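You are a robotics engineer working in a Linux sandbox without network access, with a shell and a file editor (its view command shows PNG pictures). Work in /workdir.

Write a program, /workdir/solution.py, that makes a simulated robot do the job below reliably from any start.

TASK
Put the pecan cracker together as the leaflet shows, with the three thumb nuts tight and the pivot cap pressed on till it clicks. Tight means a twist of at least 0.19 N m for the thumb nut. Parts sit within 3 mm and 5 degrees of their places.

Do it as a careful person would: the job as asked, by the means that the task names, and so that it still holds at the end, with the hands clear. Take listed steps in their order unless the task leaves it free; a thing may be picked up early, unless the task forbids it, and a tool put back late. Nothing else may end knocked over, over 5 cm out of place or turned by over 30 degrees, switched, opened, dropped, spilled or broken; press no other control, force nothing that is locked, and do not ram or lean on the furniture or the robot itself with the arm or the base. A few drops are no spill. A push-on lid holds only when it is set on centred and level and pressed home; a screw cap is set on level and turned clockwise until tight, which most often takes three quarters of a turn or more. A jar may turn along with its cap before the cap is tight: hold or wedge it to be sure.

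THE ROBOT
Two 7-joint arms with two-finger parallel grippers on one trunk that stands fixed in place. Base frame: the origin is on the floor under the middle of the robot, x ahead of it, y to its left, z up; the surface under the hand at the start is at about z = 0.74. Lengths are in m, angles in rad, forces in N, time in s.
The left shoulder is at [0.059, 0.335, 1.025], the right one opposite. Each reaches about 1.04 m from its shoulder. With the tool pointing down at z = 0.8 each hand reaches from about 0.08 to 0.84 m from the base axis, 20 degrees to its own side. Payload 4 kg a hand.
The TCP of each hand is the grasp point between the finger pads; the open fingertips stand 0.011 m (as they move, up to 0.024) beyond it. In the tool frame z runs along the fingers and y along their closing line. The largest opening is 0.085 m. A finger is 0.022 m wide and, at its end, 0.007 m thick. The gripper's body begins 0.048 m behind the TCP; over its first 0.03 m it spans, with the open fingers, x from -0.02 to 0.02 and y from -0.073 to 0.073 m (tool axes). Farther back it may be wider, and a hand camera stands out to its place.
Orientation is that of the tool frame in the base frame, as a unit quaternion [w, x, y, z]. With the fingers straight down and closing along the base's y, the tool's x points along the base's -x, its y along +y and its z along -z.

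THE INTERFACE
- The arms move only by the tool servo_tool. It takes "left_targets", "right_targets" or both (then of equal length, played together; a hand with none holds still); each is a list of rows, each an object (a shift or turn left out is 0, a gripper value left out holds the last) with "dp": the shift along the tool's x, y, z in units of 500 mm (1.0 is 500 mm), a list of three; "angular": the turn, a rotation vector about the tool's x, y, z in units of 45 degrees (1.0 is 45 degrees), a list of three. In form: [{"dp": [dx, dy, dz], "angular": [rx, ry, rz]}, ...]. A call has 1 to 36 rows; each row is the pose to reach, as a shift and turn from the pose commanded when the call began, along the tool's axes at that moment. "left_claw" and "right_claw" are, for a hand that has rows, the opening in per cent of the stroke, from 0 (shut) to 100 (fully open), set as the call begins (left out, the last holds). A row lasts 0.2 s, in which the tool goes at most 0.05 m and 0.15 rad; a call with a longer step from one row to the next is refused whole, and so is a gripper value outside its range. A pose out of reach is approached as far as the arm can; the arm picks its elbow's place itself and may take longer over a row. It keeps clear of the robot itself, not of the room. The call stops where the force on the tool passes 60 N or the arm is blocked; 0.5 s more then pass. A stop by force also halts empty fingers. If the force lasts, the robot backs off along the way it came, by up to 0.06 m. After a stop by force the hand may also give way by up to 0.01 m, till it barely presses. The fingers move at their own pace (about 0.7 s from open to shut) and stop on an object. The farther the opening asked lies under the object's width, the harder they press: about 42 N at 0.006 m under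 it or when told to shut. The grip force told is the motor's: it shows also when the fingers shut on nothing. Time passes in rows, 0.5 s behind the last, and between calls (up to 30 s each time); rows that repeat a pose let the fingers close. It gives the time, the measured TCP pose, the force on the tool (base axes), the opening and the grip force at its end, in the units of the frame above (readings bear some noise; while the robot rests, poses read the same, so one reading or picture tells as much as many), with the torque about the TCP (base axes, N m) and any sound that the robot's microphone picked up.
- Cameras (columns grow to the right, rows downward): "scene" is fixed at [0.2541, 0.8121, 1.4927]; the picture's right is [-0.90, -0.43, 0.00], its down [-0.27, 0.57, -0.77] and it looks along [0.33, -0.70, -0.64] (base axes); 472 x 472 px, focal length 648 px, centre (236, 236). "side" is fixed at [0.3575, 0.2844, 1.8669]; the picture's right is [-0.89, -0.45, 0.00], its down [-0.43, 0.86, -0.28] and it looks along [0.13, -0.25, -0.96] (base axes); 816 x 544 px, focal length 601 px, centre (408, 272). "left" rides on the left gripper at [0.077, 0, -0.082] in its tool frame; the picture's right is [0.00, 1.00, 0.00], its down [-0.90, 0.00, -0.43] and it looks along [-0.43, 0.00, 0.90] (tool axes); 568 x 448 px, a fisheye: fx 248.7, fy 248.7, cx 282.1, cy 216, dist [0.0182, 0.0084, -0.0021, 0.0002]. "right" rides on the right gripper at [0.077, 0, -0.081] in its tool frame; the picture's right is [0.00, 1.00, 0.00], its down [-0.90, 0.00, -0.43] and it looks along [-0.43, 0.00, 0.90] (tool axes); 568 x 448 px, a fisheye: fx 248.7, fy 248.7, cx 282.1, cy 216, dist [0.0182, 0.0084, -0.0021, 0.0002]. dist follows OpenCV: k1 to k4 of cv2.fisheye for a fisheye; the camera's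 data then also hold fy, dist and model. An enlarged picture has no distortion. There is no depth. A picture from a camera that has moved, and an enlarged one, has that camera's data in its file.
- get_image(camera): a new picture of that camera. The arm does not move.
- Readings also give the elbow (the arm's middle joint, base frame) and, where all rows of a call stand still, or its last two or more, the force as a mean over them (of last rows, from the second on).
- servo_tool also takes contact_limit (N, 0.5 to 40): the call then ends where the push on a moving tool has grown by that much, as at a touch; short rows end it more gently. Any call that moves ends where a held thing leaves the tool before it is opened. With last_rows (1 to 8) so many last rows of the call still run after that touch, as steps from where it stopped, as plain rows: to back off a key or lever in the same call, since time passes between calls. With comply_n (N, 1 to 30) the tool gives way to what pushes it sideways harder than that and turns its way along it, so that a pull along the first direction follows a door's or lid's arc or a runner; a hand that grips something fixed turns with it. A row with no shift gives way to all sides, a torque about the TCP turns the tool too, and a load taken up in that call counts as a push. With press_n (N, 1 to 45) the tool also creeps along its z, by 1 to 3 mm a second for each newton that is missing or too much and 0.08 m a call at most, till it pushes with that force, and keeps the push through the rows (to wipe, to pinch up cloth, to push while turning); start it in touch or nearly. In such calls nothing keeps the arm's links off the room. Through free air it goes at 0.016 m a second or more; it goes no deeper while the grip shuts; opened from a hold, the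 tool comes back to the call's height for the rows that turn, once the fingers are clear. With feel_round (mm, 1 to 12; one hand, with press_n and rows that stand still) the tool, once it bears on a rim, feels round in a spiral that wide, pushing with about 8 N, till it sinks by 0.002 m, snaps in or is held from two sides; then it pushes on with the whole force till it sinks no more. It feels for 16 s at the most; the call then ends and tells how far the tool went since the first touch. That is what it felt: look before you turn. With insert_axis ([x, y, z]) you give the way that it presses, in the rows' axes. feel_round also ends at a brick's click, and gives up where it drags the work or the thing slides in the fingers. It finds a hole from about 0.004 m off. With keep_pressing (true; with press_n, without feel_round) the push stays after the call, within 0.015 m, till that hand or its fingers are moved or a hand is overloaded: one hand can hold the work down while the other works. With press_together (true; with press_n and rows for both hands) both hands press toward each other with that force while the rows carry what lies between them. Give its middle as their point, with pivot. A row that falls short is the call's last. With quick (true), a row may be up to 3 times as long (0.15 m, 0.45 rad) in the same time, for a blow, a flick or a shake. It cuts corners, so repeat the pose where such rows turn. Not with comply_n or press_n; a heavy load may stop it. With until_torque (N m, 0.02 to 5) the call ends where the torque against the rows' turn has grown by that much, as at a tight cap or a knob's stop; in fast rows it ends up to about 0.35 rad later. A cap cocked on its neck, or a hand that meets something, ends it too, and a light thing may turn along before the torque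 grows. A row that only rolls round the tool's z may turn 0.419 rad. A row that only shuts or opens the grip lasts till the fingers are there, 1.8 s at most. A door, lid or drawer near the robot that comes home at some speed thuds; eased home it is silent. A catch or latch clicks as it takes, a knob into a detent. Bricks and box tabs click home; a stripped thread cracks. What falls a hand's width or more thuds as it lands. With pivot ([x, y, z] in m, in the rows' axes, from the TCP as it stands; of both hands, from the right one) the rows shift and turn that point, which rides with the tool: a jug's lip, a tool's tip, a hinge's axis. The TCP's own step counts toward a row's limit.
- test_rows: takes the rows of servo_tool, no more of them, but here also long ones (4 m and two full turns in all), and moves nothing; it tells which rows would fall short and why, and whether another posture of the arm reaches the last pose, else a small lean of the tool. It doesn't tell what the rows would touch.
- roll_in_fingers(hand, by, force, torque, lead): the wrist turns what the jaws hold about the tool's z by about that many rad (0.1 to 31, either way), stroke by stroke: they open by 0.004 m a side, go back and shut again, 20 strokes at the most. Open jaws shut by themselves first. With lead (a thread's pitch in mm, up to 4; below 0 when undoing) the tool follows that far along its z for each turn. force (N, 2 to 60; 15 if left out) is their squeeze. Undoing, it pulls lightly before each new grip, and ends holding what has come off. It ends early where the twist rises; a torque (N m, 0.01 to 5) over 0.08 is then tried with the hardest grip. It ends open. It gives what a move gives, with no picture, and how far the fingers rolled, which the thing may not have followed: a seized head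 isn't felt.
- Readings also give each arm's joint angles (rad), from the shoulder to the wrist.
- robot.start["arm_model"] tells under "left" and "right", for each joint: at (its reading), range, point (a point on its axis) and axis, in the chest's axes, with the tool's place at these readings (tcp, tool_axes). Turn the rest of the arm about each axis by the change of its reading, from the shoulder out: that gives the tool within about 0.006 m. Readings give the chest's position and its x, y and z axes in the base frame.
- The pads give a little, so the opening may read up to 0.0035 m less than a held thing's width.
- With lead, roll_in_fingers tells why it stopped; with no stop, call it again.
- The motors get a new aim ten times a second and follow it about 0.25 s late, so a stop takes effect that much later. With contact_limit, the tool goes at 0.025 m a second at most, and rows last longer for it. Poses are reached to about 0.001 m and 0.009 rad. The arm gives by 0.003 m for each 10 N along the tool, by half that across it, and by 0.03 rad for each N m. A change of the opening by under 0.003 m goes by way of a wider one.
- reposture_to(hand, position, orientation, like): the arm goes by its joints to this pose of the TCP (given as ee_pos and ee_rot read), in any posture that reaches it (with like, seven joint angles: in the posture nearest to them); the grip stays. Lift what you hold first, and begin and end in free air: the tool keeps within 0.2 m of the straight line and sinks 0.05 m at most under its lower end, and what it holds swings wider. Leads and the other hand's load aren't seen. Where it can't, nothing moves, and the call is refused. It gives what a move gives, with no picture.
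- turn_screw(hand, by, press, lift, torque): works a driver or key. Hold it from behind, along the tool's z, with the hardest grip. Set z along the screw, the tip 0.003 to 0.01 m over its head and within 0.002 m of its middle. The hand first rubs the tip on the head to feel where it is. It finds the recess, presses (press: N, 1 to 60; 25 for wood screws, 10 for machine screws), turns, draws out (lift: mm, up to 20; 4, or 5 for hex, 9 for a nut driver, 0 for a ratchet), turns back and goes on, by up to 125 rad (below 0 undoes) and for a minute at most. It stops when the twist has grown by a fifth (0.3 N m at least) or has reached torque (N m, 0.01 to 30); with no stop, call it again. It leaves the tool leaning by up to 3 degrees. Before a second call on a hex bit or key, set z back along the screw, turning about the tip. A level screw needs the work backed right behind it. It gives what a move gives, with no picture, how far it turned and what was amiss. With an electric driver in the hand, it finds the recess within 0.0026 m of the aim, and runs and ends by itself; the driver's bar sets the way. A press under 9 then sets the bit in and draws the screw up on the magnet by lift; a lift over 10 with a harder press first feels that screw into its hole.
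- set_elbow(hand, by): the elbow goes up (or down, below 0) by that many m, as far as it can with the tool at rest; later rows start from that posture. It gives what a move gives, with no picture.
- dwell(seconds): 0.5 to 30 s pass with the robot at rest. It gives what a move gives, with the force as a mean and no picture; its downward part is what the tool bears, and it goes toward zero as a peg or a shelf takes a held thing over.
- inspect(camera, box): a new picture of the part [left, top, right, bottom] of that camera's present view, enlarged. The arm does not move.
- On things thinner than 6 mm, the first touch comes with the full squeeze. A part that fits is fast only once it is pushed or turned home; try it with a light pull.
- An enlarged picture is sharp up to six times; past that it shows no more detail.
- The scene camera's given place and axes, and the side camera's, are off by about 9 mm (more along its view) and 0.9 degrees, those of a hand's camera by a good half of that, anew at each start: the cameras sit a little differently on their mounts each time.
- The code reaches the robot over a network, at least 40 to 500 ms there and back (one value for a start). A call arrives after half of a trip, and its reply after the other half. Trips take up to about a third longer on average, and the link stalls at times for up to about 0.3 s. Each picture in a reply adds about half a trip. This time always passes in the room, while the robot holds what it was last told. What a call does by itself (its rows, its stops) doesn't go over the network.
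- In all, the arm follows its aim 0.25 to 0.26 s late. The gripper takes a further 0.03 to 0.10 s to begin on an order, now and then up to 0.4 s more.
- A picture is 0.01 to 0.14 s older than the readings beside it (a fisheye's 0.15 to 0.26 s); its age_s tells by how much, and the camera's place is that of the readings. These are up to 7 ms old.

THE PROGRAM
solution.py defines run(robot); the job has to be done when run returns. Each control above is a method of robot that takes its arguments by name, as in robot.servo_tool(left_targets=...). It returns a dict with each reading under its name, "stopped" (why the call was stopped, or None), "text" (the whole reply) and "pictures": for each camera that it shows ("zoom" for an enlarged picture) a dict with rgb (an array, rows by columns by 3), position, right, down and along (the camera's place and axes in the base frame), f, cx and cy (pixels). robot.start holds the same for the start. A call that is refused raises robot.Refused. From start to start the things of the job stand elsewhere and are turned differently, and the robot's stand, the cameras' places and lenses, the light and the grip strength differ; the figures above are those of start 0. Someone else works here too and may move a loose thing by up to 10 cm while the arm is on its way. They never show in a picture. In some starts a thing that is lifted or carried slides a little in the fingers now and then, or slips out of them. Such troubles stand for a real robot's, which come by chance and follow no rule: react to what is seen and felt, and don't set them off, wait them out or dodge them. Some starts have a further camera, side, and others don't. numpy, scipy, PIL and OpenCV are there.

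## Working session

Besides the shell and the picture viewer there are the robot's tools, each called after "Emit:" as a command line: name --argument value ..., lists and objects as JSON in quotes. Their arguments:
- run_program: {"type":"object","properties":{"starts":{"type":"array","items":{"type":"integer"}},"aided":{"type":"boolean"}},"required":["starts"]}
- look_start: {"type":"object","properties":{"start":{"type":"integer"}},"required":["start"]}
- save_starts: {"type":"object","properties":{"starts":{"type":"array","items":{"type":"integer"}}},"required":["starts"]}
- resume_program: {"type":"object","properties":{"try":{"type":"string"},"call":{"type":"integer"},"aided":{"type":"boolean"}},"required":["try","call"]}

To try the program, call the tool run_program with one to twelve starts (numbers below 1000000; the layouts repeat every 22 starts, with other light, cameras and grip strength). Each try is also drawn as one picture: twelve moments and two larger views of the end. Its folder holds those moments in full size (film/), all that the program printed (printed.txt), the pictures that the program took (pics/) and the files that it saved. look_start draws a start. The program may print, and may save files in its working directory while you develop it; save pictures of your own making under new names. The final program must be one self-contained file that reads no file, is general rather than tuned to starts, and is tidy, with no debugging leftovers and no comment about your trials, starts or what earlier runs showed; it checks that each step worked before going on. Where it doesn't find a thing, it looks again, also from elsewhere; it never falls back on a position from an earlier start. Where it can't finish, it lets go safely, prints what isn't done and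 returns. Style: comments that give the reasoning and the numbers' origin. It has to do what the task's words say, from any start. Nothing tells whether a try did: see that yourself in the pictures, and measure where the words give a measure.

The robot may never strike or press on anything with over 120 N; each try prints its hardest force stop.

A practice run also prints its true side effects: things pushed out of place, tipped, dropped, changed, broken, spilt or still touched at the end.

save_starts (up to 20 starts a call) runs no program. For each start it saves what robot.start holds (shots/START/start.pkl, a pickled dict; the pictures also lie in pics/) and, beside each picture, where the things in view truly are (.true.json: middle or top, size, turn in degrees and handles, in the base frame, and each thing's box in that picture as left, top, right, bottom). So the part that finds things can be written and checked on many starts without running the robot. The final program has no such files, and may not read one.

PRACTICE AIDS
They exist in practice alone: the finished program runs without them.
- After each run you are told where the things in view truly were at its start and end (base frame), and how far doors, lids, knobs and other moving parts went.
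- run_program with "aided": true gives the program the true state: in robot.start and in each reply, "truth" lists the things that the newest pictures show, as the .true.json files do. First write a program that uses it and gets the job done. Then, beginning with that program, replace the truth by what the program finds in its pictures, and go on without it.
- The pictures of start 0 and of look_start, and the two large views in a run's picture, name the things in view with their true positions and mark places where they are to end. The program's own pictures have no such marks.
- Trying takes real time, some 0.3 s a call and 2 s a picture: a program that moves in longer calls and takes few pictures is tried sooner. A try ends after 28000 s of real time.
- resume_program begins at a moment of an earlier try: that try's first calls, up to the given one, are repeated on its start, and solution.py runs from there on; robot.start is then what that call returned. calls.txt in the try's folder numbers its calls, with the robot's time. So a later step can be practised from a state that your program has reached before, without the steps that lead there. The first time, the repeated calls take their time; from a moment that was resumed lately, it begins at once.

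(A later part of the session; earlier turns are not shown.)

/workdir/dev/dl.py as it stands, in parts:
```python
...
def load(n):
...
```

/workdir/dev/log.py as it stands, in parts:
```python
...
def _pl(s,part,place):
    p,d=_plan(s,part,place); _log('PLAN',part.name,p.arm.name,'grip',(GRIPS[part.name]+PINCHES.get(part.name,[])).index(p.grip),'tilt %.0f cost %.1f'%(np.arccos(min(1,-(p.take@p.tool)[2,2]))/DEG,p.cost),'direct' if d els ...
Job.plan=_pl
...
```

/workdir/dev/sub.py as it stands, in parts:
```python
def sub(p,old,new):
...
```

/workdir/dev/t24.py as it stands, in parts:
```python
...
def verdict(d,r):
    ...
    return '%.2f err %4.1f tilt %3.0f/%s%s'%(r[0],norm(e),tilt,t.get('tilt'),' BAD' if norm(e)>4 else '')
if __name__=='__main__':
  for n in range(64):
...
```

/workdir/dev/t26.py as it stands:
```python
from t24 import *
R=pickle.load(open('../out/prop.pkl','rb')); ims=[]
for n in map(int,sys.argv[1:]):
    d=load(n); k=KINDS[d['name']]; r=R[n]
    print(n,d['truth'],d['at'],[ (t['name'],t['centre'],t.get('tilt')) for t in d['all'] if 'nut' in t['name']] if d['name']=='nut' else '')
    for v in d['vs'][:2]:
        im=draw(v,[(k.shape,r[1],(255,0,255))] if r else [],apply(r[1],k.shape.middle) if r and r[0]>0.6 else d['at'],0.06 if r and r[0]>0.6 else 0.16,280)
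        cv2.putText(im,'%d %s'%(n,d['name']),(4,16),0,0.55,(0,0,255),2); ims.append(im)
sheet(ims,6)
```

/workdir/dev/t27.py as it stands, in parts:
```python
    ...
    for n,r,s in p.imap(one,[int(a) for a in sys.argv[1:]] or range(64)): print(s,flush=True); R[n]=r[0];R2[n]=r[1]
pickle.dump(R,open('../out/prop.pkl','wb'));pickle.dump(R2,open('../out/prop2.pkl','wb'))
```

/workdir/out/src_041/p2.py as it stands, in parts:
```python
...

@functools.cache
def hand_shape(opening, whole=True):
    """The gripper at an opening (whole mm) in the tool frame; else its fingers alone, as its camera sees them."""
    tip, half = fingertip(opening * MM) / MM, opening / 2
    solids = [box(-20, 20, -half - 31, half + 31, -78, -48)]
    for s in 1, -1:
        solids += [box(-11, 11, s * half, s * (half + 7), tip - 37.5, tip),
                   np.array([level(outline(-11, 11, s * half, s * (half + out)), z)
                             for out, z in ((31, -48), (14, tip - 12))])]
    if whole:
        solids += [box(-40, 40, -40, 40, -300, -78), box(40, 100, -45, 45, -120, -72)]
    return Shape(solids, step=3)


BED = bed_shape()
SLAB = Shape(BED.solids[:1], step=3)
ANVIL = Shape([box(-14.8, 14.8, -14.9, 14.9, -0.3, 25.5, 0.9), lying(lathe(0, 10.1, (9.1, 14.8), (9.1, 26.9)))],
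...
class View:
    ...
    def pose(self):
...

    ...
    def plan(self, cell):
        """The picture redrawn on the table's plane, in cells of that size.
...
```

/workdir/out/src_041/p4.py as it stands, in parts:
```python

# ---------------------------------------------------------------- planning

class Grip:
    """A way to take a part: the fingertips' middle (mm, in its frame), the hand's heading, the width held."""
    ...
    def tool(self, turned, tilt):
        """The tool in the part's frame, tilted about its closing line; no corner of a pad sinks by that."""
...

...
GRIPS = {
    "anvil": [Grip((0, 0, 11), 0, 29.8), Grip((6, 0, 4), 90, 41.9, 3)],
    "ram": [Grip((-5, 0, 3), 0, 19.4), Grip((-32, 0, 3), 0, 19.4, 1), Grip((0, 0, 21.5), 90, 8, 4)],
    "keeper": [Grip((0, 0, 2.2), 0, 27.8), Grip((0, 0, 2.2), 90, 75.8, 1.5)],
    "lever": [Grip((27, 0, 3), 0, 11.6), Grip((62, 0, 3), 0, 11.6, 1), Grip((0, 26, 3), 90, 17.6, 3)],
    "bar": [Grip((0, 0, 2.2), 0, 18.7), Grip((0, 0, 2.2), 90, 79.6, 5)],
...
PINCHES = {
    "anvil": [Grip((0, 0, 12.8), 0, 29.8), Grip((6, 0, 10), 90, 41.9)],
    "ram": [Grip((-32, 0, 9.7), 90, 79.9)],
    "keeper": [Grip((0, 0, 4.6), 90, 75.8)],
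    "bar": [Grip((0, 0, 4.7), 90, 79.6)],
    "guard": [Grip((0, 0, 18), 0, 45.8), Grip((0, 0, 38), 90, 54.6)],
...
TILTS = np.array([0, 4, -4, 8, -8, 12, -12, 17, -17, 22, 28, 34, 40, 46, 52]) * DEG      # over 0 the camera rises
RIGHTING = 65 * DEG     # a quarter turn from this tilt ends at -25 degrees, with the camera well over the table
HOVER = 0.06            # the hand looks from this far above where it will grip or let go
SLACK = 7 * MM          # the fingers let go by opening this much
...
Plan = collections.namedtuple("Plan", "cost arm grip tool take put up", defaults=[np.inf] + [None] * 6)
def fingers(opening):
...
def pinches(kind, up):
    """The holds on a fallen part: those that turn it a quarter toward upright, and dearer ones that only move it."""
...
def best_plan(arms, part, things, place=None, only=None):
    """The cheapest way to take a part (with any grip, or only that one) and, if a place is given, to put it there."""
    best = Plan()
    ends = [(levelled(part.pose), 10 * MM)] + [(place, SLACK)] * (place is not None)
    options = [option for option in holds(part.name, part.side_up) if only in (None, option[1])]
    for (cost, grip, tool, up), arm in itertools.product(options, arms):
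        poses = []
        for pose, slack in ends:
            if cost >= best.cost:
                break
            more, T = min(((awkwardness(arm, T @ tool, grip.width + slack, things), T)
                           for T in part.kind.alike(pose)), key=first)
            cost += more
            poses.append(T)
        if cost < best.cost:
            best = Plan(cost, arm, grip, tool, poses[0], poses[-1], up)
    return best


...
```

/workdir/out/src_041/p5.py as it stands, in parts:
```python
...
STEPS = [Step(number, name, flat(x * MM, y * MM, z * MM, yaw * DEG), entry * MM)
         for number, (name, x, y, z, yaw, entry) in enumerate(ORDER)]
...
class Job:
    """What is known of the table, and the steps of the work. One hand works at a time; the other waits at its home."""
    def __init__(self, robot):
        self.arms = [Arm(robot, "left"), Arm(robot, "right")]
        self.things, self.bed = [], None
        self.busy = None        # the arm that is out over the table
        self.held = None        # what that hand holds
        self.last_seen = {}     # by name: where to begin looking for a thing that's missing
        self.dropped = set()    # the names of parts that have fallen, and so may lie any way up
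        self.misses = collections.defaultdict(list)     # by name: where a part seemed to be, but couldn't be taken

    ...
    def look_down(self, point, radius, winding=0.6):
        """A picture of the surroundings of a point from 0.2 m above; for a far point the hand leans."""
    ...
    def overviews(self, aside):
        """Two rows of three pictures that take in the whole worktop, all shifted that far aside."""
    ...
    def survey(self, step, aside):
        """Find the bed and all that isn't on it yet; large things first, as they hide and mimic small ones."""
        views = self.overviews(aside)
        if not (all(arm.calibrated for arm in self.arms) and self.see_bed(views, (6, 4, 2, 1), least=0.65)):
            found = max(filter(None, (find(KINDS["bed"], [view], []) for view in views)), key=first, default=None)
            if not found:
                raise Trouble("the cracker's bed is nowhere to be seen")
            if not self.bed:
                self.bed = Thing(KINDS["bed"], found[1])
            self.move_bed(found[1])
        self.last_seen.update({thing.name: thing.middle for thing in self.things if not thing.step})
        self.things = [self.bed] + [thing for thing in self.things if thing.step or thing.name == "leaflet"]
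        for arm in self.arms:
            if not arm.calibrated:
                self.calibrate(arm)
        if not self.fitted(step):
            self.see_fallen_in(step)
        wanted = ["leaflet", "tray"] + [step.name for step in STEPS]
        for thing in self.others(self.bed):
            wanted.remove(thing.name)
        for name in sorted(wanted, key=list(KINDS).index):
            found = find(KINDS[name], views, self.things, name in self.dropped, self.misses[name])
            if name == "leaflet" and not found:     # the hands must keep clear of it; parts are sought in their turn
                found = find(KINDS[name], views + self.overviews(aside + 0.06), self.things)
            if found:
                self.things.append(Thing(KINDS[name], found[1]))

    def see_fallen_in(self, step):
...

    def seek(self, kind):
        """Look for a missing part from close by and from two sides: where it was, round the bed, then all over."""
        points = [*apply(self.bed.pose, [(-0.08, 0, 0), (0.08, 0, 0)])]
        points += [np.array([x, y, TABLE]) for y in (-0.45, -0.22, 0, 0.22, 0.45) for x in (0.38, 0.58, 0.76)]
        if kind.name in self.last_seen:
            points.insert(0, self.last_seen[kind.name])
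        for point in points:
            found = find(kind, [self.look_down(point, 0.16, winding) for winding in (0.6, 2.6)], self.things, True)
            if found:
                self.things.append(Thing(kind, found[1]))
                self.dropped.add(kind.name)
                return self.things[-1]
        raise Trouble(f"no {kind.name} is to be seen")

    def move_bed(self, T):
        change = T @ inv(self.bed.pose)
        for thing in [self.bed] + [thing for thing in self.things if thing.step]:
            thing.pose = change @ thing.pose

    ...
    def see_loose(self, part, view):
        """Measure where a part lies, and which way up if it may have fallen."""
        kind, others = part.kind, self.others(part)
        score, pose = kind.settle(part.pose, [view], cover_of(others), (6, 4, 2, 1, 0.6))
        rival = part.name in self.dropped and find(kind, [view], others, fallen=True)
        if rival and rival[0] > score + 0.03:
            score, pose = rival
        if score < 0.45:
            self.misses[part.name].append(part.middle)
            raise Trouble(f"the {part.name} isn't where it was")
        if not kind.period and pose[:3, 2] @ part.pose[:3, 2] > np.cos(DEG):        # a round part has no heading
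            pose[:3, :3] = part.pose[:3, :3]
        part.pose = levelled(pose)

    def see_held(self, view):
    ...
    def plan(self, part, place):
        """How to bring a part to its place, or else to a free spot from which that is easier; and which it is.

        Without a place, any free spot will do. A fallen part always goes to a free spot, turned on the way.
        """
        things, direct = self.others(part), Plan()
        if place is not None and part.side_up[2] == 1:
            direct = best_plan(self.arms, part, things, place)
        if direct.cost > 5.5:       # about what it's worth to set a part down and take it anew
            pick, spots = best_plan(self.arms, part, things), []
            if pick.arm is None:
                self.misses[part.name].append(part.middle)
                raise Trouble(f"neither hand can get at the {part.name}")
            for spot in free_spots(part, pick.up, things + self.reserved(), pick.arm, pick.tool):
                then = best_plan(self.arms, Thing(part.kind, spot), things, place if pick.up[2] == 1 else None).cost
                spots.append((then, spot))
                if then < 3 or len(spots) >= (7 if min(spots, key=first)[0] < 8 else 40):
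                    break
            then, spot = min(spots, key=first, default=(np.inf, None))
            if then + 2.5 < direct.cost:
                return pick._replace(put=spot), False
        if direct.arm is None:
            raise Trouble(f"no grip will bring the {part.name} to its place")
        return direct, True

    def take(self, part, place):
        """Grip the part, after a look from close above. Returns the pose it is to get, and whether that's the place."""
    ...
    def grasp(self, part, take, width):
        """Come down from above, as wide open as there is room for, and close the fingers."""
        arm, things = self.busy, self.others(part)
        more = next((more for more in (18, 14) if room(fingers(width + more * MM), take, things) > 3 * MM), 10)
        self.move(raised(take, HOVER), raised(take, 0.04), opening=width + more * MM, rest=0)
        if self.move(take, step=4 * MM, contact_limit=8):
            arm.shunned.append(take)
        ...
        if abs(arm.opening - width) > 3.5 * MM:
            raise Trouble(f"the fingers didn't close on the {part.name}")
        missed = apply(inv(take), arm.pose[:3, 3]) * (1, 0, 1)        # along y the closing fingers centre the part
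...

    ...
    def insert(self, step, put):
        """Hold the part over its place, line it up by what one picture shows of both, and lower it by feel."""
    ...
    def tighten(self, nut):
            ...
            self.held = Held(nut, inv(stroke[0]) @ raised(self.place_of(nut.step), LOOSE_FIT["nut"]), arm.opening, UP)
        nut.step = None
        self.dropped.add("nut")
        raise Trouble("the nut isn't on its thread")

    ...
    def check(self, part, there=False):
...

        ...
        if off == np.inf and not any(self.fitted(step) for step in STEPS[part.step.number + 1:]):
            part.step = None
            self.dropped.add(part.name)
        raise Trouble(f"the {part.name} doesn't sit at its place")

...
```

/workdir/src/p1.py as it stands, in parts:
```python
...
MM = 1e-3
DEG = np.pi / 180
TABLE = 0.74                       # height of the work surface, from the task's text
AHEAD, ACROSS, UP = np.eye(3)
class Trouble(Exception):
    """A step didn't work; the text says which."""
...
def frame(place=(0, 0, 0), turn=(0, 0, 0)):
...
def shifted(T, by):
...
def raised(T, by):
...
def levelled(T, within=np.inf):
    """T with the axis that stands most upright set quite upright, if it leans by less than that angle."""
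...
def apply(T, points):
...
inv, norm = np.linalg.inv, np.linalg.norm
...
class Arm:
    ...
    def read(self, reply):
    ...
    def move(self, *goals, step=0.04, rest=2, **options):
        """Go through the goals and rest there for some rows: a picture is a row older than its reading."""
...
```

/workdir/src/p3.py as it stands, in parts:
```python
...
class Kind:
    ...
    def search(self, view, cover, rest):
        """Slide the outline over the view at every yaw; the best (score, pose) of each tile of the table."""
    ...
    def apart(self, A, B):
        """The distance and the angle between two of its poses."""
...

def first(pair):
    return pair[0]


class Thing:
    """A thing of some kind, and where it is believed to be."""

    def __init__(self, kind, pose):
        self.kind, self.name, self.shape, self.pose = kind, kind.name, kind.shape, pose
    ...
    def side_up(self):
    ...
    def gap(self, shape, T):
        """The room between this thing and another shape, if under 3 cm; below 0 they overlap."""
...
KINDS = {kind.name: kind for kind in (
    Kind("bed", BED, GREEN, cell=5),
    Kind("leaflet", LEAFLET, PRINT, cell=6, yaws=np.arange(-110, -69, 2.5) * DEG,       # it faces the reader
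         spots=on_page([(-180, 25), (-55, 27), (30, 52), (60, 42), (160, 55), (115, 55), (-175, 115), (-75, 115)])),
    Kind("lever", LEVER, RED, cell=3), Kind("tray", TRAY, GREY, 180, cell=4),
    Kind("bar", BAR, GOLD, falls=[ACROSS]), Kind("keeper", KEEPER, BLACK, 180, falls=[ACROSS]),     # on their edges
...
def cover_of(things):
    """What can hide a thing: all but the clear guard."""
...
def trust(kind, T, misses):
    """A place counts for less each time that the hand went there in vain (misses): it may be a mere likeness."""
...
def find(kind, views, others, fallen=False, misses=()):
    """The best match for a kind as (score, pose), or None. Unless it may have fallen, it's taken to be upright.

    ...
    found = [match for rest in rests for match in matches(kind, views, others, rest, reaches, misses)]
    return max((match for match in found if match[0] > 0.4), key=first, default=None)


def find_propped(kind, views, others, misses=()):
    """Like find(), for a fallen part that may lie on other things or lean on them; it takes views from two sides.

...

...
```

```bash
cd /workdir/dev; tail -10 ../out/t27.txt; cat > e44.py <<'E'
from sub import sub
import re
s=open('/workdir/src/p3.py').read()
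a=s.index('def find_propped'); b=s.index('# ---------------------------------------------------------------- planning')
s=s[:a]+'''def find_propped(kind, views, others, misses):
    """Like find(), for a fallen part that may lie on other things or lean on them; it takes views from all round.

    The likeliest places are tried at several heights along the line of sight, and the best of those at several leans.
    So free a fit also finds likenesses that score up to 0.6, or more if they lie sunk in the bed.
    """
    cover, found = cover_of(others), []
    bed = next(thing for thing in others if thing.name == "bed")

    def rate(T, turn=(0, 0, 0), lean=15):
        pivot = frame(apply(T, kind.shape.middle))
        start = pivot @ frame(turn=np.multiply(turn, DEG)) @ inv(pivot) @ T
        score, T = kind.rate(start, views, cover, (10, 10, 10, lean, lean, 10), (8, 5, 3, 2, 1, 0.8), len(views))
        points = apply(T, kind.shape.probes)
        sunk = min(points[:, 2].min() - TABLE, SLAB.gap(apply(inv(bed.pose), points))) < -3 * MM
        toppling = max(rest[2, :3] @ T[2, :3] for rest in kind.rests) < 0.5
        known = any(norm(thing.middle - apply(T, kind.shape.middle)) < 9 * MM for thing in others)
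        return (0 if sunk or toppling or known else score * trust(kind, T, misses)), T

    for rest in kind.rests:
        places, tried = [c for view in views for z in (0, 0.02) for c in kind.search(view, [], raised(rest, z))], []
        for score, T, eye in sorted(places, key=first, reverse=True):
            if score < 0.2 or len(tried) == 8:
                break
            sight = eye - apply(T, kind.shape.middle)
            starts = [shifted(T, sight / sight[2] * (TABLE + rest[2, 3] + z * MM - T[2, 3]))
                      for z in (0, 7, 14, 22, 32, 44)]          # up to the keeper's top
            if not any(kind.apart(starts[0], other) < (4 * kind.cell,) for other in tried):
                tried.append(starts[0])
                found.append(max(map(rate, starts), key=first))
    turns = (0, 0, 0), (18, 0, 0), (-18, 0, 0), (0, 18, 0), (0, -18, 0), (0, 0, 180)
    for count in 4, 2:
        found = [max((rate(T, turn) for turn in turns), key=first)
                 for _, T in sorted(found, key=first, reverse=True)[:count]]
    score, T = max(found, key=first, default=(0, None))
    if score < 0.6:
        return None
    even = rate(levelled(T), lean=0.2)      # a slight lean shows poorly, so it must fit much better to be believed
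    return score, even[1] if even[0] > score - 0.12 else T


'''+s[b:]
open('/workdir/src/p3.py','w').write(s)
sub('p3','''ends = [(levelled(part.pose), 10 * MM)]''','''ends = [(levelled(part.pose, LEANING), 10 * MM)]''')
sub('p3','''HOVER = 0.06 ''','''LEANING = 3 * DEG       # a loose part that seems to lean by less is taken to lie level
HOVER = 0.06 ''')
sub('p3','''def first(pair):
    return pair[0]
''','''def first(pair):
    return pair[0]


def best_of(*found):
    """The best of some matches, each (score, pose) or None."""
    return max(filter(None, found), key=first, default=None)
''')
sub('p3','''    return max((match for match in found if match[0] > 0.4), key=first, default=None)''','''    return best_of(*(match for match in found if match[0] > 0.4))''')
sub('p4','''max(filter(None, (find(KINDS["bed"], [view], []) for view in views)), key=first, default=None)''','''best_of(*(find(KINDS["bed"], [view], []) for view in views))''')
sub('p4','''        self.dropped = set()    # the names of parts that have fallen, and so may lie any way up''','''        self.dropped = {}       # by name: where a part fell; it may lie any way up''')
sub('p4','''                self.held = None
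                self.dropped.add(part.name)
''','''                self.held, self.dropped[part.name] = None, part.middle
''')
sub('p4','''                found = find(KINDS[name], views + self.overviews(aside + 0.06), self.things)
''','''                found = find(KINDS[name], views + self.overviews(aside + 0.06), self.things)
            if name == step.name and name in self.dropped and not (found and found[0] > 0.8):
                found = best_of(found, self.look_round(KINDS[name], self.dropped[name]))
''')
s=open('/workdir/src/p4.py').read()
a=s.index('    def seek(self'); b=s.index('    def move_bed')
s=s[:a]+'''    def look_round(self, kind, point):
        """The best match for a fallen part near a point, in close views from three sides."""
        views = [self.look_down(np.r_[point[:2], TABLE], 0.15, winding) for winding in (0.6, 2.6, 4.6)]
        misses = self.misses[kind.name]
        return best_of(find(kind, views, self.things, True, misses), find_propped(kind, views, self.things, misses))

    def seek(self, kind):
        """Look for a missing part from close by: where it was, on the bed, then all over, till a match is good."""
        points, found = [*apply(self.bed.pose, [(-0.08, 0, 0), (0.08, 0, 0)])], None
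        points += [np.array([x, y, TABLE]) for y in (-0.45, -0.22, 0, 0.22, 0.45) for x in (0.38, 0.58, 0.76)]
        if kind.name in self.last_seen:
            points.insert(0, self.last_seen[kind.name])
        for point in points:
            found = best_of(found, self.look_round(kind, point))
            if found and found[0] > 0.65:
                break
        if not found:
            raise Trouble(f"no {kind.name} is to be seen")
        self.things.append(Thing(kind, found[1]))
        self.dropped[kind.name] = self.things[-1].middle
        return self.things[-1]

'''+s[b:]
open('/workdir/src/p4.py','w').write(s)
sub('p4','''        part.pose = levelled(pose)
''','''        part.pose = levelled(pose, LEANING)
''')
sub('p4','''        if place is not None and part.side_up[2] == 1:''','''        if place is not None and part.pose[2, 2] > np.cos(LEANING):''')
sub('p4','''        self.move(raised(take, HOVER), raised(take, 0.04), opening=width + more * MM, rest=0)
        if self.move(take, step=4 * MM, contact_limit=8):''','''        above = shifted(take, 0.02 * part.pose[:3, :3] @ part.side_up)      # a leaning part is met square on
        self.move(raised(above, HOVER - 0.02), raised(above, 0.02), opening=width + more * MM, rest=0)
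        if self.move(above, take, step=4 * MM, contact_limit=8):''')
sub('p4','''            raise Trouble(f"the fingers didn't close on the {part.name}")''','''            self.misses[part.name].append(part.middle)
            raise Trouble(f"the fingers didn't close on the {part.name}")''')
sub('p5','''        nut.step = None
        self.dropped.add("nut")
''','''        nut.step, self.dropped["nut"] = None, seat
''')
sub('p5','''            part.step = None
            self.dropped.add(part.name)
''','''            part.step, self.dropped[part.name] = None, middle
''')
E
python e44.py; grep -n "dropped" ../src/*.py | cut -c1-150; grep -n "class\|Arm(" t2[0-2].py t1[5-9].py | head
```

```text
53 guard 0.91 err  1.1 tilt 180/180 free 0.91 lean 1 lev 0.91 21s | 2nd none
54 anvil 0.76 err  0.8 tilt  90/90 free 0.76 lean 2 lev 0.76 31s | 2nd 0.60 err 67.8 tilt 109/90 BAD
55 nut 0.85 err  1.3 tilt   0/0 free 0.85 lean 1 lev 0.85 13s | 2nd 0.51 err 62.1 tilt  90/0 BAD
56 ram 0.84 err  1.5 tilt  89/90 free 0.84 lean 10 lev 0.00 20s | 2nd none
57 keeper 0.92 err  0.8 tilt   0/180 free 0.93 lean 1 lev 0.92 10s | 2nd none
58 nut 0.77 err  1.6 tilt   8/0 free 0.77 lean 8 lev 0.70 9s | 2nd 0.58 err 77.7 tilt 106/0 BAD
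59 nut 0.78 err  0.5 tilt   0/0 free 0.79 lean 2 lev 0.78 10s | 2nd 0.78 err  0.6 tilt   0/0
60 lever 0.86 err  1.1 tilt  26/26 free 0.86 lean 26 lev 0.00 12s | 2nd none
61 cap 0.79 err  2.3 tilt 180/180 free 0.82 lean 4 lev 0.79 8s | 2nd 0.63 err  4.4 tilt  19/180 BAD
62 bar 0.87 err  0.8 tilt   0/180 free 0.89 lean 1 lev 0.87 9s | 2nd 0.67 err 131.7 tilt  77/180 BAD
../src/p5.py:31:        self.dropped = set()    # the names of parts that have fallen, and so may lie any way up
../src/p5.py:51:                self.dropped.add(part.name)
../src/p5.py:145:            found = find(KINDS[name], views, self.things, name in self.dropped, self.misses[name])
../src/p5.py:152:        """A part that slipped out over its place may have dropped into it, where a search of the table misses it."""
../src/p5.py:153:        if step.name in self.dropped:
../src/p5.py:170:                self.dropped.add(kind.name)
../src/p5.py:196:        rival = part.name in self.dropped and find(kind, [view], others, fallen=True)
../src/p5.py:488:        self.dropped.add("nut")
../src/p5.py:530:            self.dropped.add(part.name)
t21.py:6:    j=Job.__new__(Job); j.arms=[FakeArm('left'),FakeArm('right')]; j.things=[]; j.bed=j.busy=j.held=None; j.last_seen={}; j.dropped=set(); j.misses=collections.defaultdict(list); j.V=[]Traceback (most recent call last):
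  File "/workdir/dev/e44.py", line 4, in <module>
    a=s.index('def find_propped'); b=s.index('# ---------------------------------------------------------------- planning')
                                     ~~~~~~~^^^^^^^^^^^^^^^^^^^^^^^^^^^^^^^^^^^^^^^^^^^^^^^^^^^^^^^^^^^^^^^^^^^^^^^^^^^^^^^
ValueError: substring not found
```

```bash
cd /workdir/dev; cat > sub.py <<'E'
import glob
def sub(p,old,new):
    hit=[f for f in sorted(glob.glob('/workdir/src/p?.py')) if old in open(f).read()]; assert len(hit)==1,(old,hit)
    s=open(hit[0]).read(); assert s.count(old)==1,(old,s.count(old)); open(hit[0],'w').write(s.replace(old,new))
E
tail -c 300 ../src/p3.py; head -c 200 ../src/p4.py | cat -A | head -4
python - <<'E'
s=open('e44.py').read()
s=s.replace("b=s.index('# ---------------------------------------------------------------- planning')","b=len(s)").replace("""else T


'''+s[b:]""","""else T
'''+s[b:]""").replace("/workdir/src/p4.py","/workdir/src/p5.py")
open('e44.py','w').write(s)
E
python e44.py; grep -n "dropped" ../src/*.py | cut -c1-150; head -12 t21.py; grep -n "class FakeArm" -A14 off.py
```

```text
efault=(0, None))
    if score < 0.0:
        return None
    lying_level = rate(levelled(T), lean=0.2)       # a small part's lean shows poorly
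    global DBG; DBG=(score,norm(difference(T,levelled(T))[3:])/DEG,lying_level[0])
    return lying_level if lying_level[0] > score - 0.03 else (score, T)
$
$
# ---------------------------------------------------------------- planning$
$
../src/p5.py:31:        self.dropped = {}       # by name: where a part fell; it may lie any way up
../src/p5.py:50:                self.held, self.dropped[part.name] = None, part.middle
../src/p5.py:144:            found = find(KINDS[name], views, self.things, name in self.dropped, self.misses[name])
../src/p5.py:147:            if name == step.name and name in self.dropped and not (found and found[0] > 0.8):
../src/p5.py:148:                found = best_of(found, self.look_round(KINDS[name], self.dropped[name]))
../src/p5.py:153:        """A part that slipped out over its place may have dropped into it, where a search of the table misses it."""
../src/p5.py:154:        if step.name in self.dropped:
../src/p5.py:180:        self.dropped[kind.name] = self.things[-1].middle
../src/p5.py:205:        rival = part.name in self.dropped and find(kind, [view], others, fallen=True)
../src/p5.py:498:        nut.step, self.dropped["nut"] = None, seat
../src/p5.py:539:            part.step, self.dropped[part.name] = None, middle
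# replay the first survey of an unaided run from its pictures
from off import *
import json
def replay(d):
    fs=iter(sorted(glob.glob(d+'/pics/*_zoom.png')))
    j=Job.__new__(Job); j.arms=[FakeArm('left'),FakeArm('right')]; j.things=[]; j.bed=j.busy=j.held=None; j.last_seen={}; j.dropped=set(); j.misses=collections.defaultdict(list); j.V=[]
    for a in j.arms:
        a.calibrated=False; a.opening=0.085; a.side=1 if a.name=='left' else -1
        M=np.eye(4); M[:3,:3]=Rotation.from_matrix(np.array([(0,1,0),(-.9,0,-.43),(-.43,0,.9)]).T).as_matrix(); M[:3,3]=(0.077,0,-0.082); a.mounts=[M]
        def look(p,r,a=a):
            f=next(fs); rgb=cv2.imread(f)[...,::-1]; v=View(dict(json.load(open(f[:-3]+'json')),rgb=rgb),a); v.rgb=rgb; j.V.append(v); return v
        a.look=look
9:class FakeArm(Arm):
10-    def __init__(s,name): s.name=name; s.fix=np.eye(4); s.mounts=[]; s.calibrated=True; s.side=1 if name=='left' else -1; s.shoulder=np.array([0.06,0.33*s.side,1.025])
11-def load_views(pics):
12-    arms={n:FakeArm(n) for n in('left','right')}
13-    for p in pics: arms[p['arm']].mounts.append(inv(p['tool'])@camera_pose(p))
14-    V=[]
15-    for p in pics:
16-        a=arms[p['arm']]; a.opening=p['opening']; v=View(p,a); v.rgb=p['rgb']; V.append(v)
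17-    return arms,V
18-def survey(n): return load_views(pickle.load(open(glob.glob(f'/workdir/runs/*_start{n}/survey.pkl')[0],'rb')))
19-KN={'bed':('bed',(0,0),0),'block':('anvil',(-6,0),0),'ram':('ram',(32,0),0),'plate':('keeper',(0,0),90),'lever':('lever',(-71.5,-13),0),'bar':('bar',(0,0),0),'guard':('guard',(0,0),0),'nut':('nut',(0,0),0),'cap':('cap',(0,0),0),'tray':('tray',(0,0),0)}
20-def tposes(n):
21-    out=[]
22-    for t in truth(n%22):
23-        k=t['name'].split()[-1]
```

```bash
cd /workdir/dev; cat > t28.py <<'E'
from t24 import *
from multiprocessing import Pool
class Rb: start=pickle.load(open('/workdir/shots/0/start.pkl','rb'))
def planfor(d,T):
    j=Job(Rb); k=KINDS[d['name']]; part=Thing(k,T); j.things=d['ts']+[part]; j.bed=d['ts'][0]; j.site=lambda:None
    step=next(s for s in STEPS if s.name==k.name)
    try: p,direct=j.plan(part,j.bed.pose@step.place)
    except Trouble as e: return 'NOPLAN '+str(e)
    return '%s grip %d cost %.1f tool tilt %.0f %s'%(p.arm.name,(GRIPS[k.name]+PINCHES.get(k.name,[])).index(p.grip),p.cost,np.arccos(min(1,-(p.take@p.tool)[2,2]))/DEG,'direct' if direct else 'staged')
def one(n):
    cv2.setNumThreads(1)
    d=load(n); k=KINDS[d['name']]
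    r=R0[n] if R0 else best_of(find(k,d['vs'],d['ts'],True),find_propped(k,d['vs'],d['ts'],[]))
    v=verdict(d,r); z=r and apply(r[1],k.shape.corners)[:,2].min()-TABLE
    return n,r,'%d %s %s z %.1f | %s'%(n,d['name'],v,z and z*1e3 or 0,planfor(d,r[1]) if r and 'BAD' not in v else '')
R0=pickle.load(open('../out/prop.pkl','rb')) if 'old' in sys.argv else None
if __name__=='__main__':
  R={}
  with Pool(2) as p:
    for n,r,s in p.imap(one,[int(a) for a in sys.argv[1:] if a!='old'] or range(64)): print(s,flush=True); R[n]=r
  if not R0: pickle.dump(R,open('../out/prop.pkl','wb'))
E
OMP_NUM_THREADS=1 OPENBLAS_NUM_THREADS=1 timeout 575 python t28.py
```

```text
0 anvil 0.73 err  0.8 tilt 180/180 z -0.6 | right grip 2 cost 0.0 tool tilt 65 staged
1 nut 0.85 err  1.2 tilt 180/180 z 0.4 | right grip 2 cost 8.0 tool tilt 0 staged
2 ram 0.76 err  0.7 tilt  90/90 z -0.5 | left grip 3 cost 8.0 tool tilt 0 staged
3 keeper 0.92 err  0.5 tilt   0/180 z 14.4 | left grip 1 cost 3.2 tool tilt 0 direct
4 nut 0.79 err  1.3 tilt   0/0 z 14.7 | NOPLAN neither hand can get at the nut
5 nut 0.84 err  0.9 tilt 180/180 z 0.2 | right grip 2 cost 8.8 tool tilt 0 staged
6 lever 0.82 err  1.1 tilt  42/40 z 0.4 | NOPLAN neither hand can get at the lever
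7 bar 0.88 err  0.9 tilt   0/0 z 14.1 | left grip 0 cost 2.0 tool tilt 0 direct
8 guard 0.98 err  3.7 tilt 180/90 z 0.3 | left grip 2 cost 0.0 tool tilt 65 staged
9 cap 0.45 err  2.5 tilt  90/0 z 0.0 | right grip 2 cost 11.3 tool tilt 12 staged
10 bar 0.79 err  1.6 tilt   0/0 z 15.7 | right grip 1 cost 11.7 tool tilt 22 staged
11 guard none z 0.0 | 
12 anvil 0.79 err  0.9 tilt  90/90 z 14.1 | NOPLAN neither hand can get at the anvil
13 ram 0.85 err  0.9 tilt   0/0 z 14.1 | right grip 2 cost 4.6 tool tilt 0 staged
14 keeper 0.89 err  1.7 tilt  21/20 z -0.0 | left grip 1 cost 1.5 tool tilt 21 staged
15 lever 0.83 err  1.0 tilt  20/20 z 0.2 | right grip 0 cost 1.3 tool tilt 20 staged
16 cap 0.65 err 174.1 tilt  90/90 BAD z 18.0 | 
17 bar 0.75 err  0.8 tilt  18/18 z 0.9 | right grip 0 cost 5.0 tool tilt 6 staged
18 guard none z 0.0 | 
19 ram 0.82 err  1.3 tilt  90/90 z 13.9 | NOPLAN neither hand can get at the ram
20 keeper 0.83 err  1.0 tilt   0/2 z 34.7 | left grip 1 cost 3.2 tool tilt 0 direct
21 nut 0.67 err  1.4 tilt 180/180 z 0.5 | right grip 2 cost 0.0 tool tilt 65 staged
22 nut 0.73 err 52.3 tilt 102/0 BAD z 20.9 | 
23 lever 0.86 err  1.0 tilt   7/7 z 13.1 | left grip 1 cost 1.7 tool tilt 7 staged
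24 bar 0.87 err  1.1 tilt   0/0 z -0.5 | left grip 0 cost 0.0 tool tilt 0 direct
25 guard 0.93 err  0.6 tilt 180/180 z 0.2 | left grip 2 cost 8.0 tool tilt 0 staged
26 keeper 0.86 err  0.7 tilt   0/0 z 13.8 | left grip 1 cost 3.4 tool tilt 0 direct
27 nut 0.83 err  0.4 tilt   0/0 z -0.3 | left grip 0 cost 1.8 tool tilt 0 direct
28 nut 0.78 err  0.9 tilt 180/180 z -0.2 | right grip 2 cost 0.0 tool tilt 65 staged
29 lever 0.88 err  0.9 tilt  17/17 z -0.7 | left grip 2 cost 5.2 tool tilt 17 staged
30 cap 0.87 err  2.2 tilt   0/0 z 22.1 | left grip 0 cost 0.0 tool tilt 0 direct
31 bar 0.86 err  1.0 tilt  11/11 z 14.2 | left grip 0 cost 2.4 tool tilt 11 staged
32 lever 0.83 err  0.7 tilt   0/0 z -0.4 | right grip 0 cost 1.9 tool tilt 0 direct
33 cap 0.72 err  2.2 tilt   0/0 z 12.0 | right grip 0 cost 2.9 tool tilt 0 direct
34 bar 0.76 err  0.8 tilt   0/0 z 14.4 | right grip 1 cost 6.7 tool tilt 0 staged
35 guard 0.93 err  0.5 tilt 180/180 z 0.3 | left grip 2 cost 0.2 tool tilt 65 staged
36 keeper 0.90 err  1.2 tilt  93/87 z 0.1 | NOPLAN neither hand can get at the keeper
37 nut 0.63 err  1.0 tilt  65/62 z 15.0 | right grip 2 cost 2.6 tool tilt 41 staged
38 nut 0.82 err  1.1 tilt  90/90 z 0.1 | left grip 2 cost 0.0 tool tilt 65 staged
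39 lever 0.74 err  1.1 tilt  23/23 z 21.2 | left grip 1 cost 1.4 tool tilt 23 staged
40 cap 0.69 err  2.3 tilt   0/0 z 12.2 | right grip 0 cost 2.5 tool tilt 0 direct
41 bar 0.89 err  1.0 tilt  90/90 z -0.5 | left grip 2 cost 16.4 tool tilt 28 staged
42 guard 0.89 err  0.9 tilt   0/0 z 13.8 | right grip 0 cost 0.6 tool tilt 0 direct
43 keeper 0.92 err  0.8 tilt   4/175 z 14.6 | left grip 1 cost 3.3 tool tilt 4 staged
44 nut 0.83 err  0.9 tilt   0/5 z 28.3 | left grip 0 cost 2.8 tool tilt 4 direct
45 nut 0.82 err  1.1 tilt   0/0 z 14.3 | left grip 0 cost 2.5 tool tilt 0 direct
46 cap 0.89 err  2.0 tilt   0/0 z 12.4 | right grip 0 cost 2.3 tool tilt 0 direct
47 bar 0.93 err  1.2 tilt   0/180 z 0.1 | left grip 0 cost 1.3 tool tilt 0 direct
48 guard 0.91 err  0.7 tilt 180/180 z 0.3 | left grip 2 cost 8.0 tool tilt 0 staged
49 nut 0.72 err  1.1 tilt  90/90 z 14.2 | NOPLAN neither hand can get at the nut
50 nut 0.77 err  0.6 tilt 180/180 z 14.1 | right grip 2 cost 3.2 tool tilt 65 staged
51 cap 0.76 err  1.7 tilt   0/0 z 12.7 | right grip 0 cost 2.3 tool tilt 0 direct
52 bar 0.80 err  0.9 tilt   0/0 z 14.0 | right grip 0 cost 5.0 tool tilt 12 direct
53 guard 0.91 err  1.1 tilt 180/180 z -0.8 | left grip 3 cost 9.7 tool tilt 4 staged
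54 anvil 0.76 err  0.8 tilt  90/90 z -0.6 | right grip 3 cost 16.6 tool tilt 40 staged
55 nut 0.85 err  1.3 tilt   0/0 z 14.4 | left grip 0 cost 3.4 tool tilt 4 direct
56 ram 0.84 err  1.5 tilt  89/90 z -1.0 | left grip 3 cost 9.9 tool tilt 10 staged
57 keeper 0.93 err  0.8 tilt   0/180 z 14.0 | right grip 1 cost 5.1 tool tilt 0 direct
58 nut 0.77 err  0.9 tilt   0/0 z 14.2 | left grip 0 cost 4.2 tool tilt 8 direct
59 nut 0.79 err  0.5 tilt   0/0 z 13.6 | left grip 1 cost 4.8 tool tilt 0 direct
60 lever 0.86 err  1.1 tilt  26/26 z -0.5 | right grip 2 cost 5.2 tool tilt 26 staged
61 cap 0.82 err  2.3 tilt 180/180 z 2.4 | right grip 2 cost 0.7 tool tilt 65 staged
62 bar 0.89 err  0.8 tilt   0/180 z 14.1 | right grip 1 cost 6.4 tool tilt 0 staged
63 guard 0.94 err  1.4 tilt  13/13 z 13.2 | left grip 1 cost 8.3 tool tilt 5 staged
```

```bash
cd /workdir/dev; sed -i "s/for v in d\['vs'\]\[:2\]/for v in d['vs'][:3]/; s/^    print(n,d\['truth'\].*//" t26.py; python t26.py 4 6 12 19 36 49 8 16 22 9
```

```text
(no output)
```

View /workdir/out/m.png

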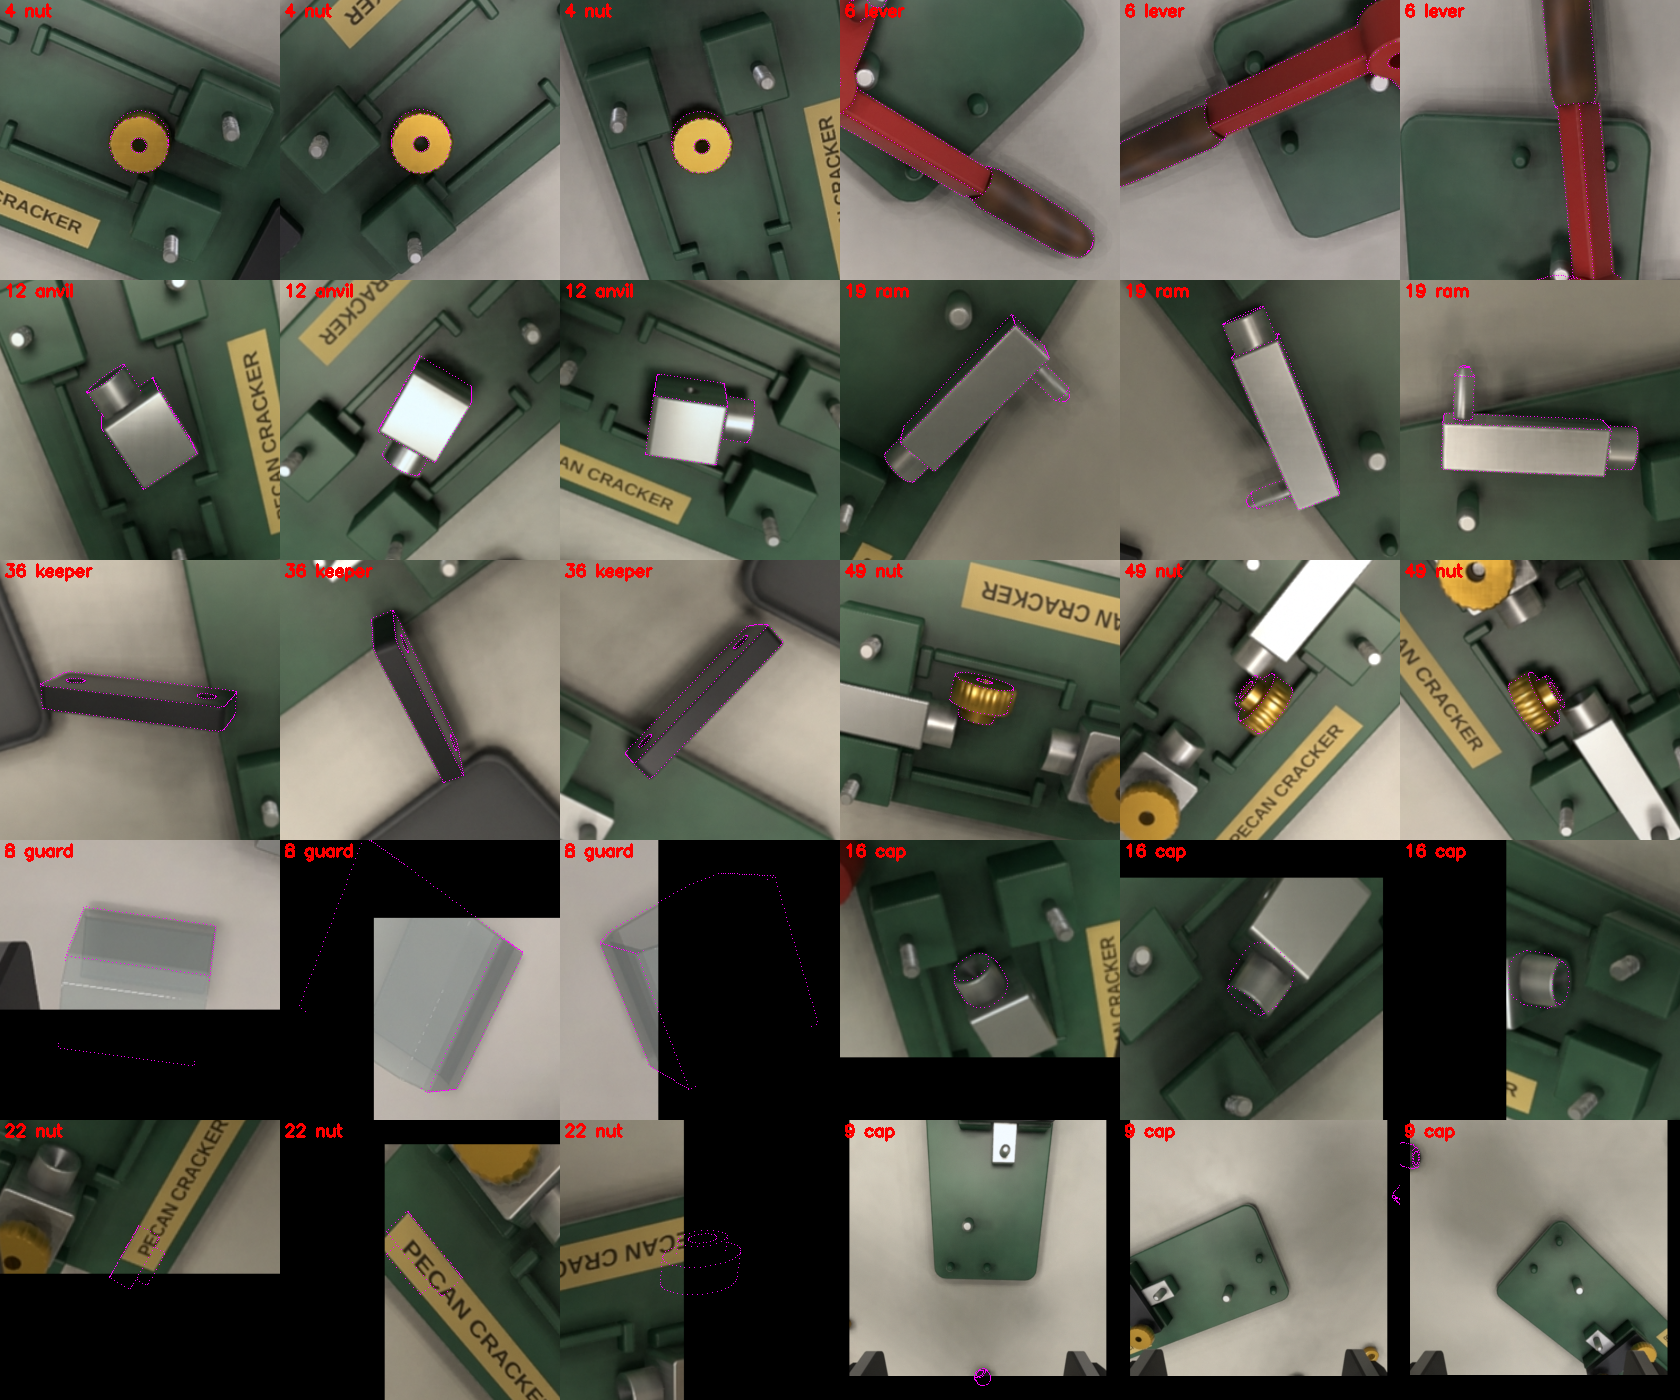

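```bash
cd /workdir/dev; cat > e45.py <<'E'
from sub import sub
sub('','''@functools.cache
def holds(name, up):
    """Each (cost, grip, tool's pose on the part, its axis that ends up) where only the pads touch; cheapest first."""
    part = Thing(KINDS[name], np.eye(4))
    options = pinches(part.kind, np.array(up)) if up[2] < 1 else (
        (grip.cost + abs(tilt) / (5 * DEG), grip, grip.tool(turned, tilt), UP) for grip in GRIPS[name]
        for turned in (0, np.pi)[:1 + (part.kind.period > 4)] for tilt in TILTS)
    return sorted((o for o in options if part.gap(fingers(o[1].width + 4 * MM), o[2]) > MM), key=first)


def best_plan(arms, part, things, place=None, only=None):
    """The cheapest way to take a part (with any grip, or only that one) and, if a place is given, to put it there."""
    best = Plan()
    ends = [(levelled(part.pose, LEANING), 10 * MM)] + [(place, SLACK)] * (place is not None)
    options = [option for option in holds(part.name, part.side_up) if only in (None, option[1])]
''','''def makeshifts(kind, up):
    """Shallow holds across a part's body, also off its middle: they only serve to get it out of a tight corner."""
    body = kind.shape.solids[0].reshape(-1, 3) if kind.period else kind.shape.corners / MM
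    low, high = body.min(0), body.max(0)
    for line, aside, tilt in itertools.product((*np.eye(3), *-np.eye(3)), (0, 7, -7), TILTS):
        grip = Grip((aside, 0, -3), 0, abs(line @ (high - low)))        # just past where a round part is widest
        if not line @ up:
            axes = frame((low + high) / 2 * MM)
            axes[:3, :3] = np.c_[np.cross(line, up), line, up]
            yield abs(aside) / 3 + abs(tilt) / (5 * DEG), grip, axes @ grip.tool(0, tilt), up


def proper_holds(kind, up):
    return pinches(kind, up) if up[2] < 1 else (
        (grip.cost + abs(tilt) / (5 * DEG), grip, grip.tool(turned, tilt), UP) for grip in GRIPS[kind.name]
        for turned in (0, np.pi)[:1 + (kind.period > 4)] for tilt in TILTS)


@functools.cache
def holds(source, kind, up):
    """Each (cost, grip, tool's pose on the part, its axis that ends up) where only the pads touch; cheapest first."""
    part, options = Thing(kind, np.eye(4)), source(kind, np.array(up))
    return sorted((o for o in options if part.gap(fingers(o[1].width + 4 * MM), o[2]) > MM), key=first)


def best_plan(arms, part, things, place=None, only=None, source=proper_holds):
    """The cheapest way to take a part (with any grip, or only that one) and, if a place is given, to put it there."""
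    best = Plan()
    ends = [(levelled(part.pose, LEANING), 10 * MM)] + [(place, SLACK)] * (place is not None)
    options = [option for option in holds(source, part.kind, part.side_up) if only in (None, option[1])]
''')
sub('','''            if pick.arm is None:
                self.misses''','''            if pick.arm is None and part.name in self.dropped:
                pick = best_plan(self.arms, part, things, source=makeshifts)
            if pick.arm is None:
                self.misses''')
E
python e45.py; sed -i "s/j.site=lambda:None/j.site=lambda:None; j.dropped[k.name]=0/; s/(GRIPS\[k.name\]+PINCHES.get(k.name,\[\])).index(p.grip)/p.grip.width*1e3/" t28.py; sed -i "s/(GRIPS\[part.name\]+PINCHES.get(part.name,\[\])).index(p.grip)/p.grip.tips*1e3,p.grip.width*1e3/" log.py; time python t28.py old 4 6 12 19 36 49 54 10
```

```text
4 nut 0.79 err  1.3 tilt   0/0 z 14.7 | NOPLAN neither hand can get at the nut
6 lever 0.82 err  1.1 tilt  42/40 z 0.4 | NOPLAN neither hand can get at the lever
12 anvil 0.79 err  0.9 tilt  90/90 z 14.1 | right grip 25 cost 1.1 tool tilt 0 staged
19 ram 0.82 err  1.3 tilt  90/90 z 13.9 | left grip 19 cost 0.4 tool tilt 0 staged
36 keeper 0.90 err  1.2 tilt  93/87 z 0.1 | right grip 9 cost 0.0 tool tilt 13 staged
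49 nut 0.72 err  1.1 tilt  90/90 z 14.2 | left grip 15 cost 4.3 tool tilt 0 staged
54 anvil 0.76 err  0.8 tilt  90/90 z -0.6 | right grip 41 cost 16.6 tool tilt 40 staged
10 bar 0.79 err  1.6 tilt   0/0 z 15.7 | right grip 79 cost 11.7 tool tilt 22 staged
real	0m14.580s
user	0m17.715s
sys	0m0.165s
```

```bash
cd /workdir/dev; cat > e46.py <<'E'
from sub import sub
sub('','''    for line, aside, tilt in itertools.product((*np.eye(3), *-np.eye(3)), (0, 7, -7), TILTS):
        grip = Grip((aside, 0, -3), 0, abs(line @ (high - low)))        # just past where a round part is widest
''','''    for line, aside, depth, tilt in itertools.product((*np.eye(3), *-np.eye(3)), (0, 8, -8), (3, 0), TILTS):
        grip = Grip((aside, 0, -depth), 0, abs(line @ (high - low)), abs(aside) / 3 + 3 - depth)
''')
sub('','''yield abs(aside) / 3 + abs(tilt) / (5 * DEG), grip, axes''','''yield grip.cost + abs(tilt) / (5 * DEG), grip, axes''')
E
python e46.py; time python t28.py old 4 6 12 19 36 49; sed -n 80,140p log.py; cat lg.sh; cat ../out/drops.py | head -3; ls ../out/*.py
```

```text
4 nut 0.79 err  1.3 tilt   0/0 z 14.7 | left grip 24 cost 7.8 tool tilt 0 staged
6 lever 0.82 err  1.1 tilt  42/40 z 0.4 | NOPLAN neither hand can get at the lever
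12 anvil 0.79 err  0.9 tilt  90/90 z 14.1 | right grip 25 cost 1.1 tool tilt 0 staged
19 ram 0.82 err  1.3 tilt  90/90 z 13.9 | left grip 19 cost 0.4 tool tilt 0 staged
36 keeper 0.90 err  1.2 tilt  93/87 z 0.1 | right grip 9 cost 0.0 tool tilt 13 staged
49 nut 0.72 err  1.1 tilt  90/90 z 14.2 | left grip 15 cost 4.6 tool tilt 0 staged
Job.wring=_w
_st=Arm.straighten
def _s(s):
    q=np.array(s.joints); p=s.pose[:3,3]; _st(s); _log('STRAIGHTEN',s.name,q,p,np.array(s.joints),s.reply['stopped'])
Arm.straighten=_s
_KEEP=True
_run=run
def run(robot):
    _S['start']=robot.start.get('truth')
    try: _run(_Spy(robot)); _log('END')
    except Exception: _log(_tb.format_exc()); print(_tb.format_exc()[-400:])
    finally: _pk.dump(_R,open('rec.pkl','wb')); _L.close()
#!/bin/sh
# condensed log
sed -e 's/np.float64//g' -e 's/array//g' -e 's/  */ /g' -e 's/\[ /[/g' -e 's/ \]/]/g' -e 's/ truetilt 0//' $1/log.txt | grep -v ' view '

_run1=_run
def _run(robot):
../out/b1.py
../out/b2.py
../out/b421.py
../out/drops.py
../out/final_030.py
../out/final_032.py
../out/final_041.py
../out/p5_old.py
../out/r415.py
../out/res.py
../out/tumble.py
../out/tumble2.py
real	0m15.191s
user	0m17.526s
sys	0m0.133s
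```

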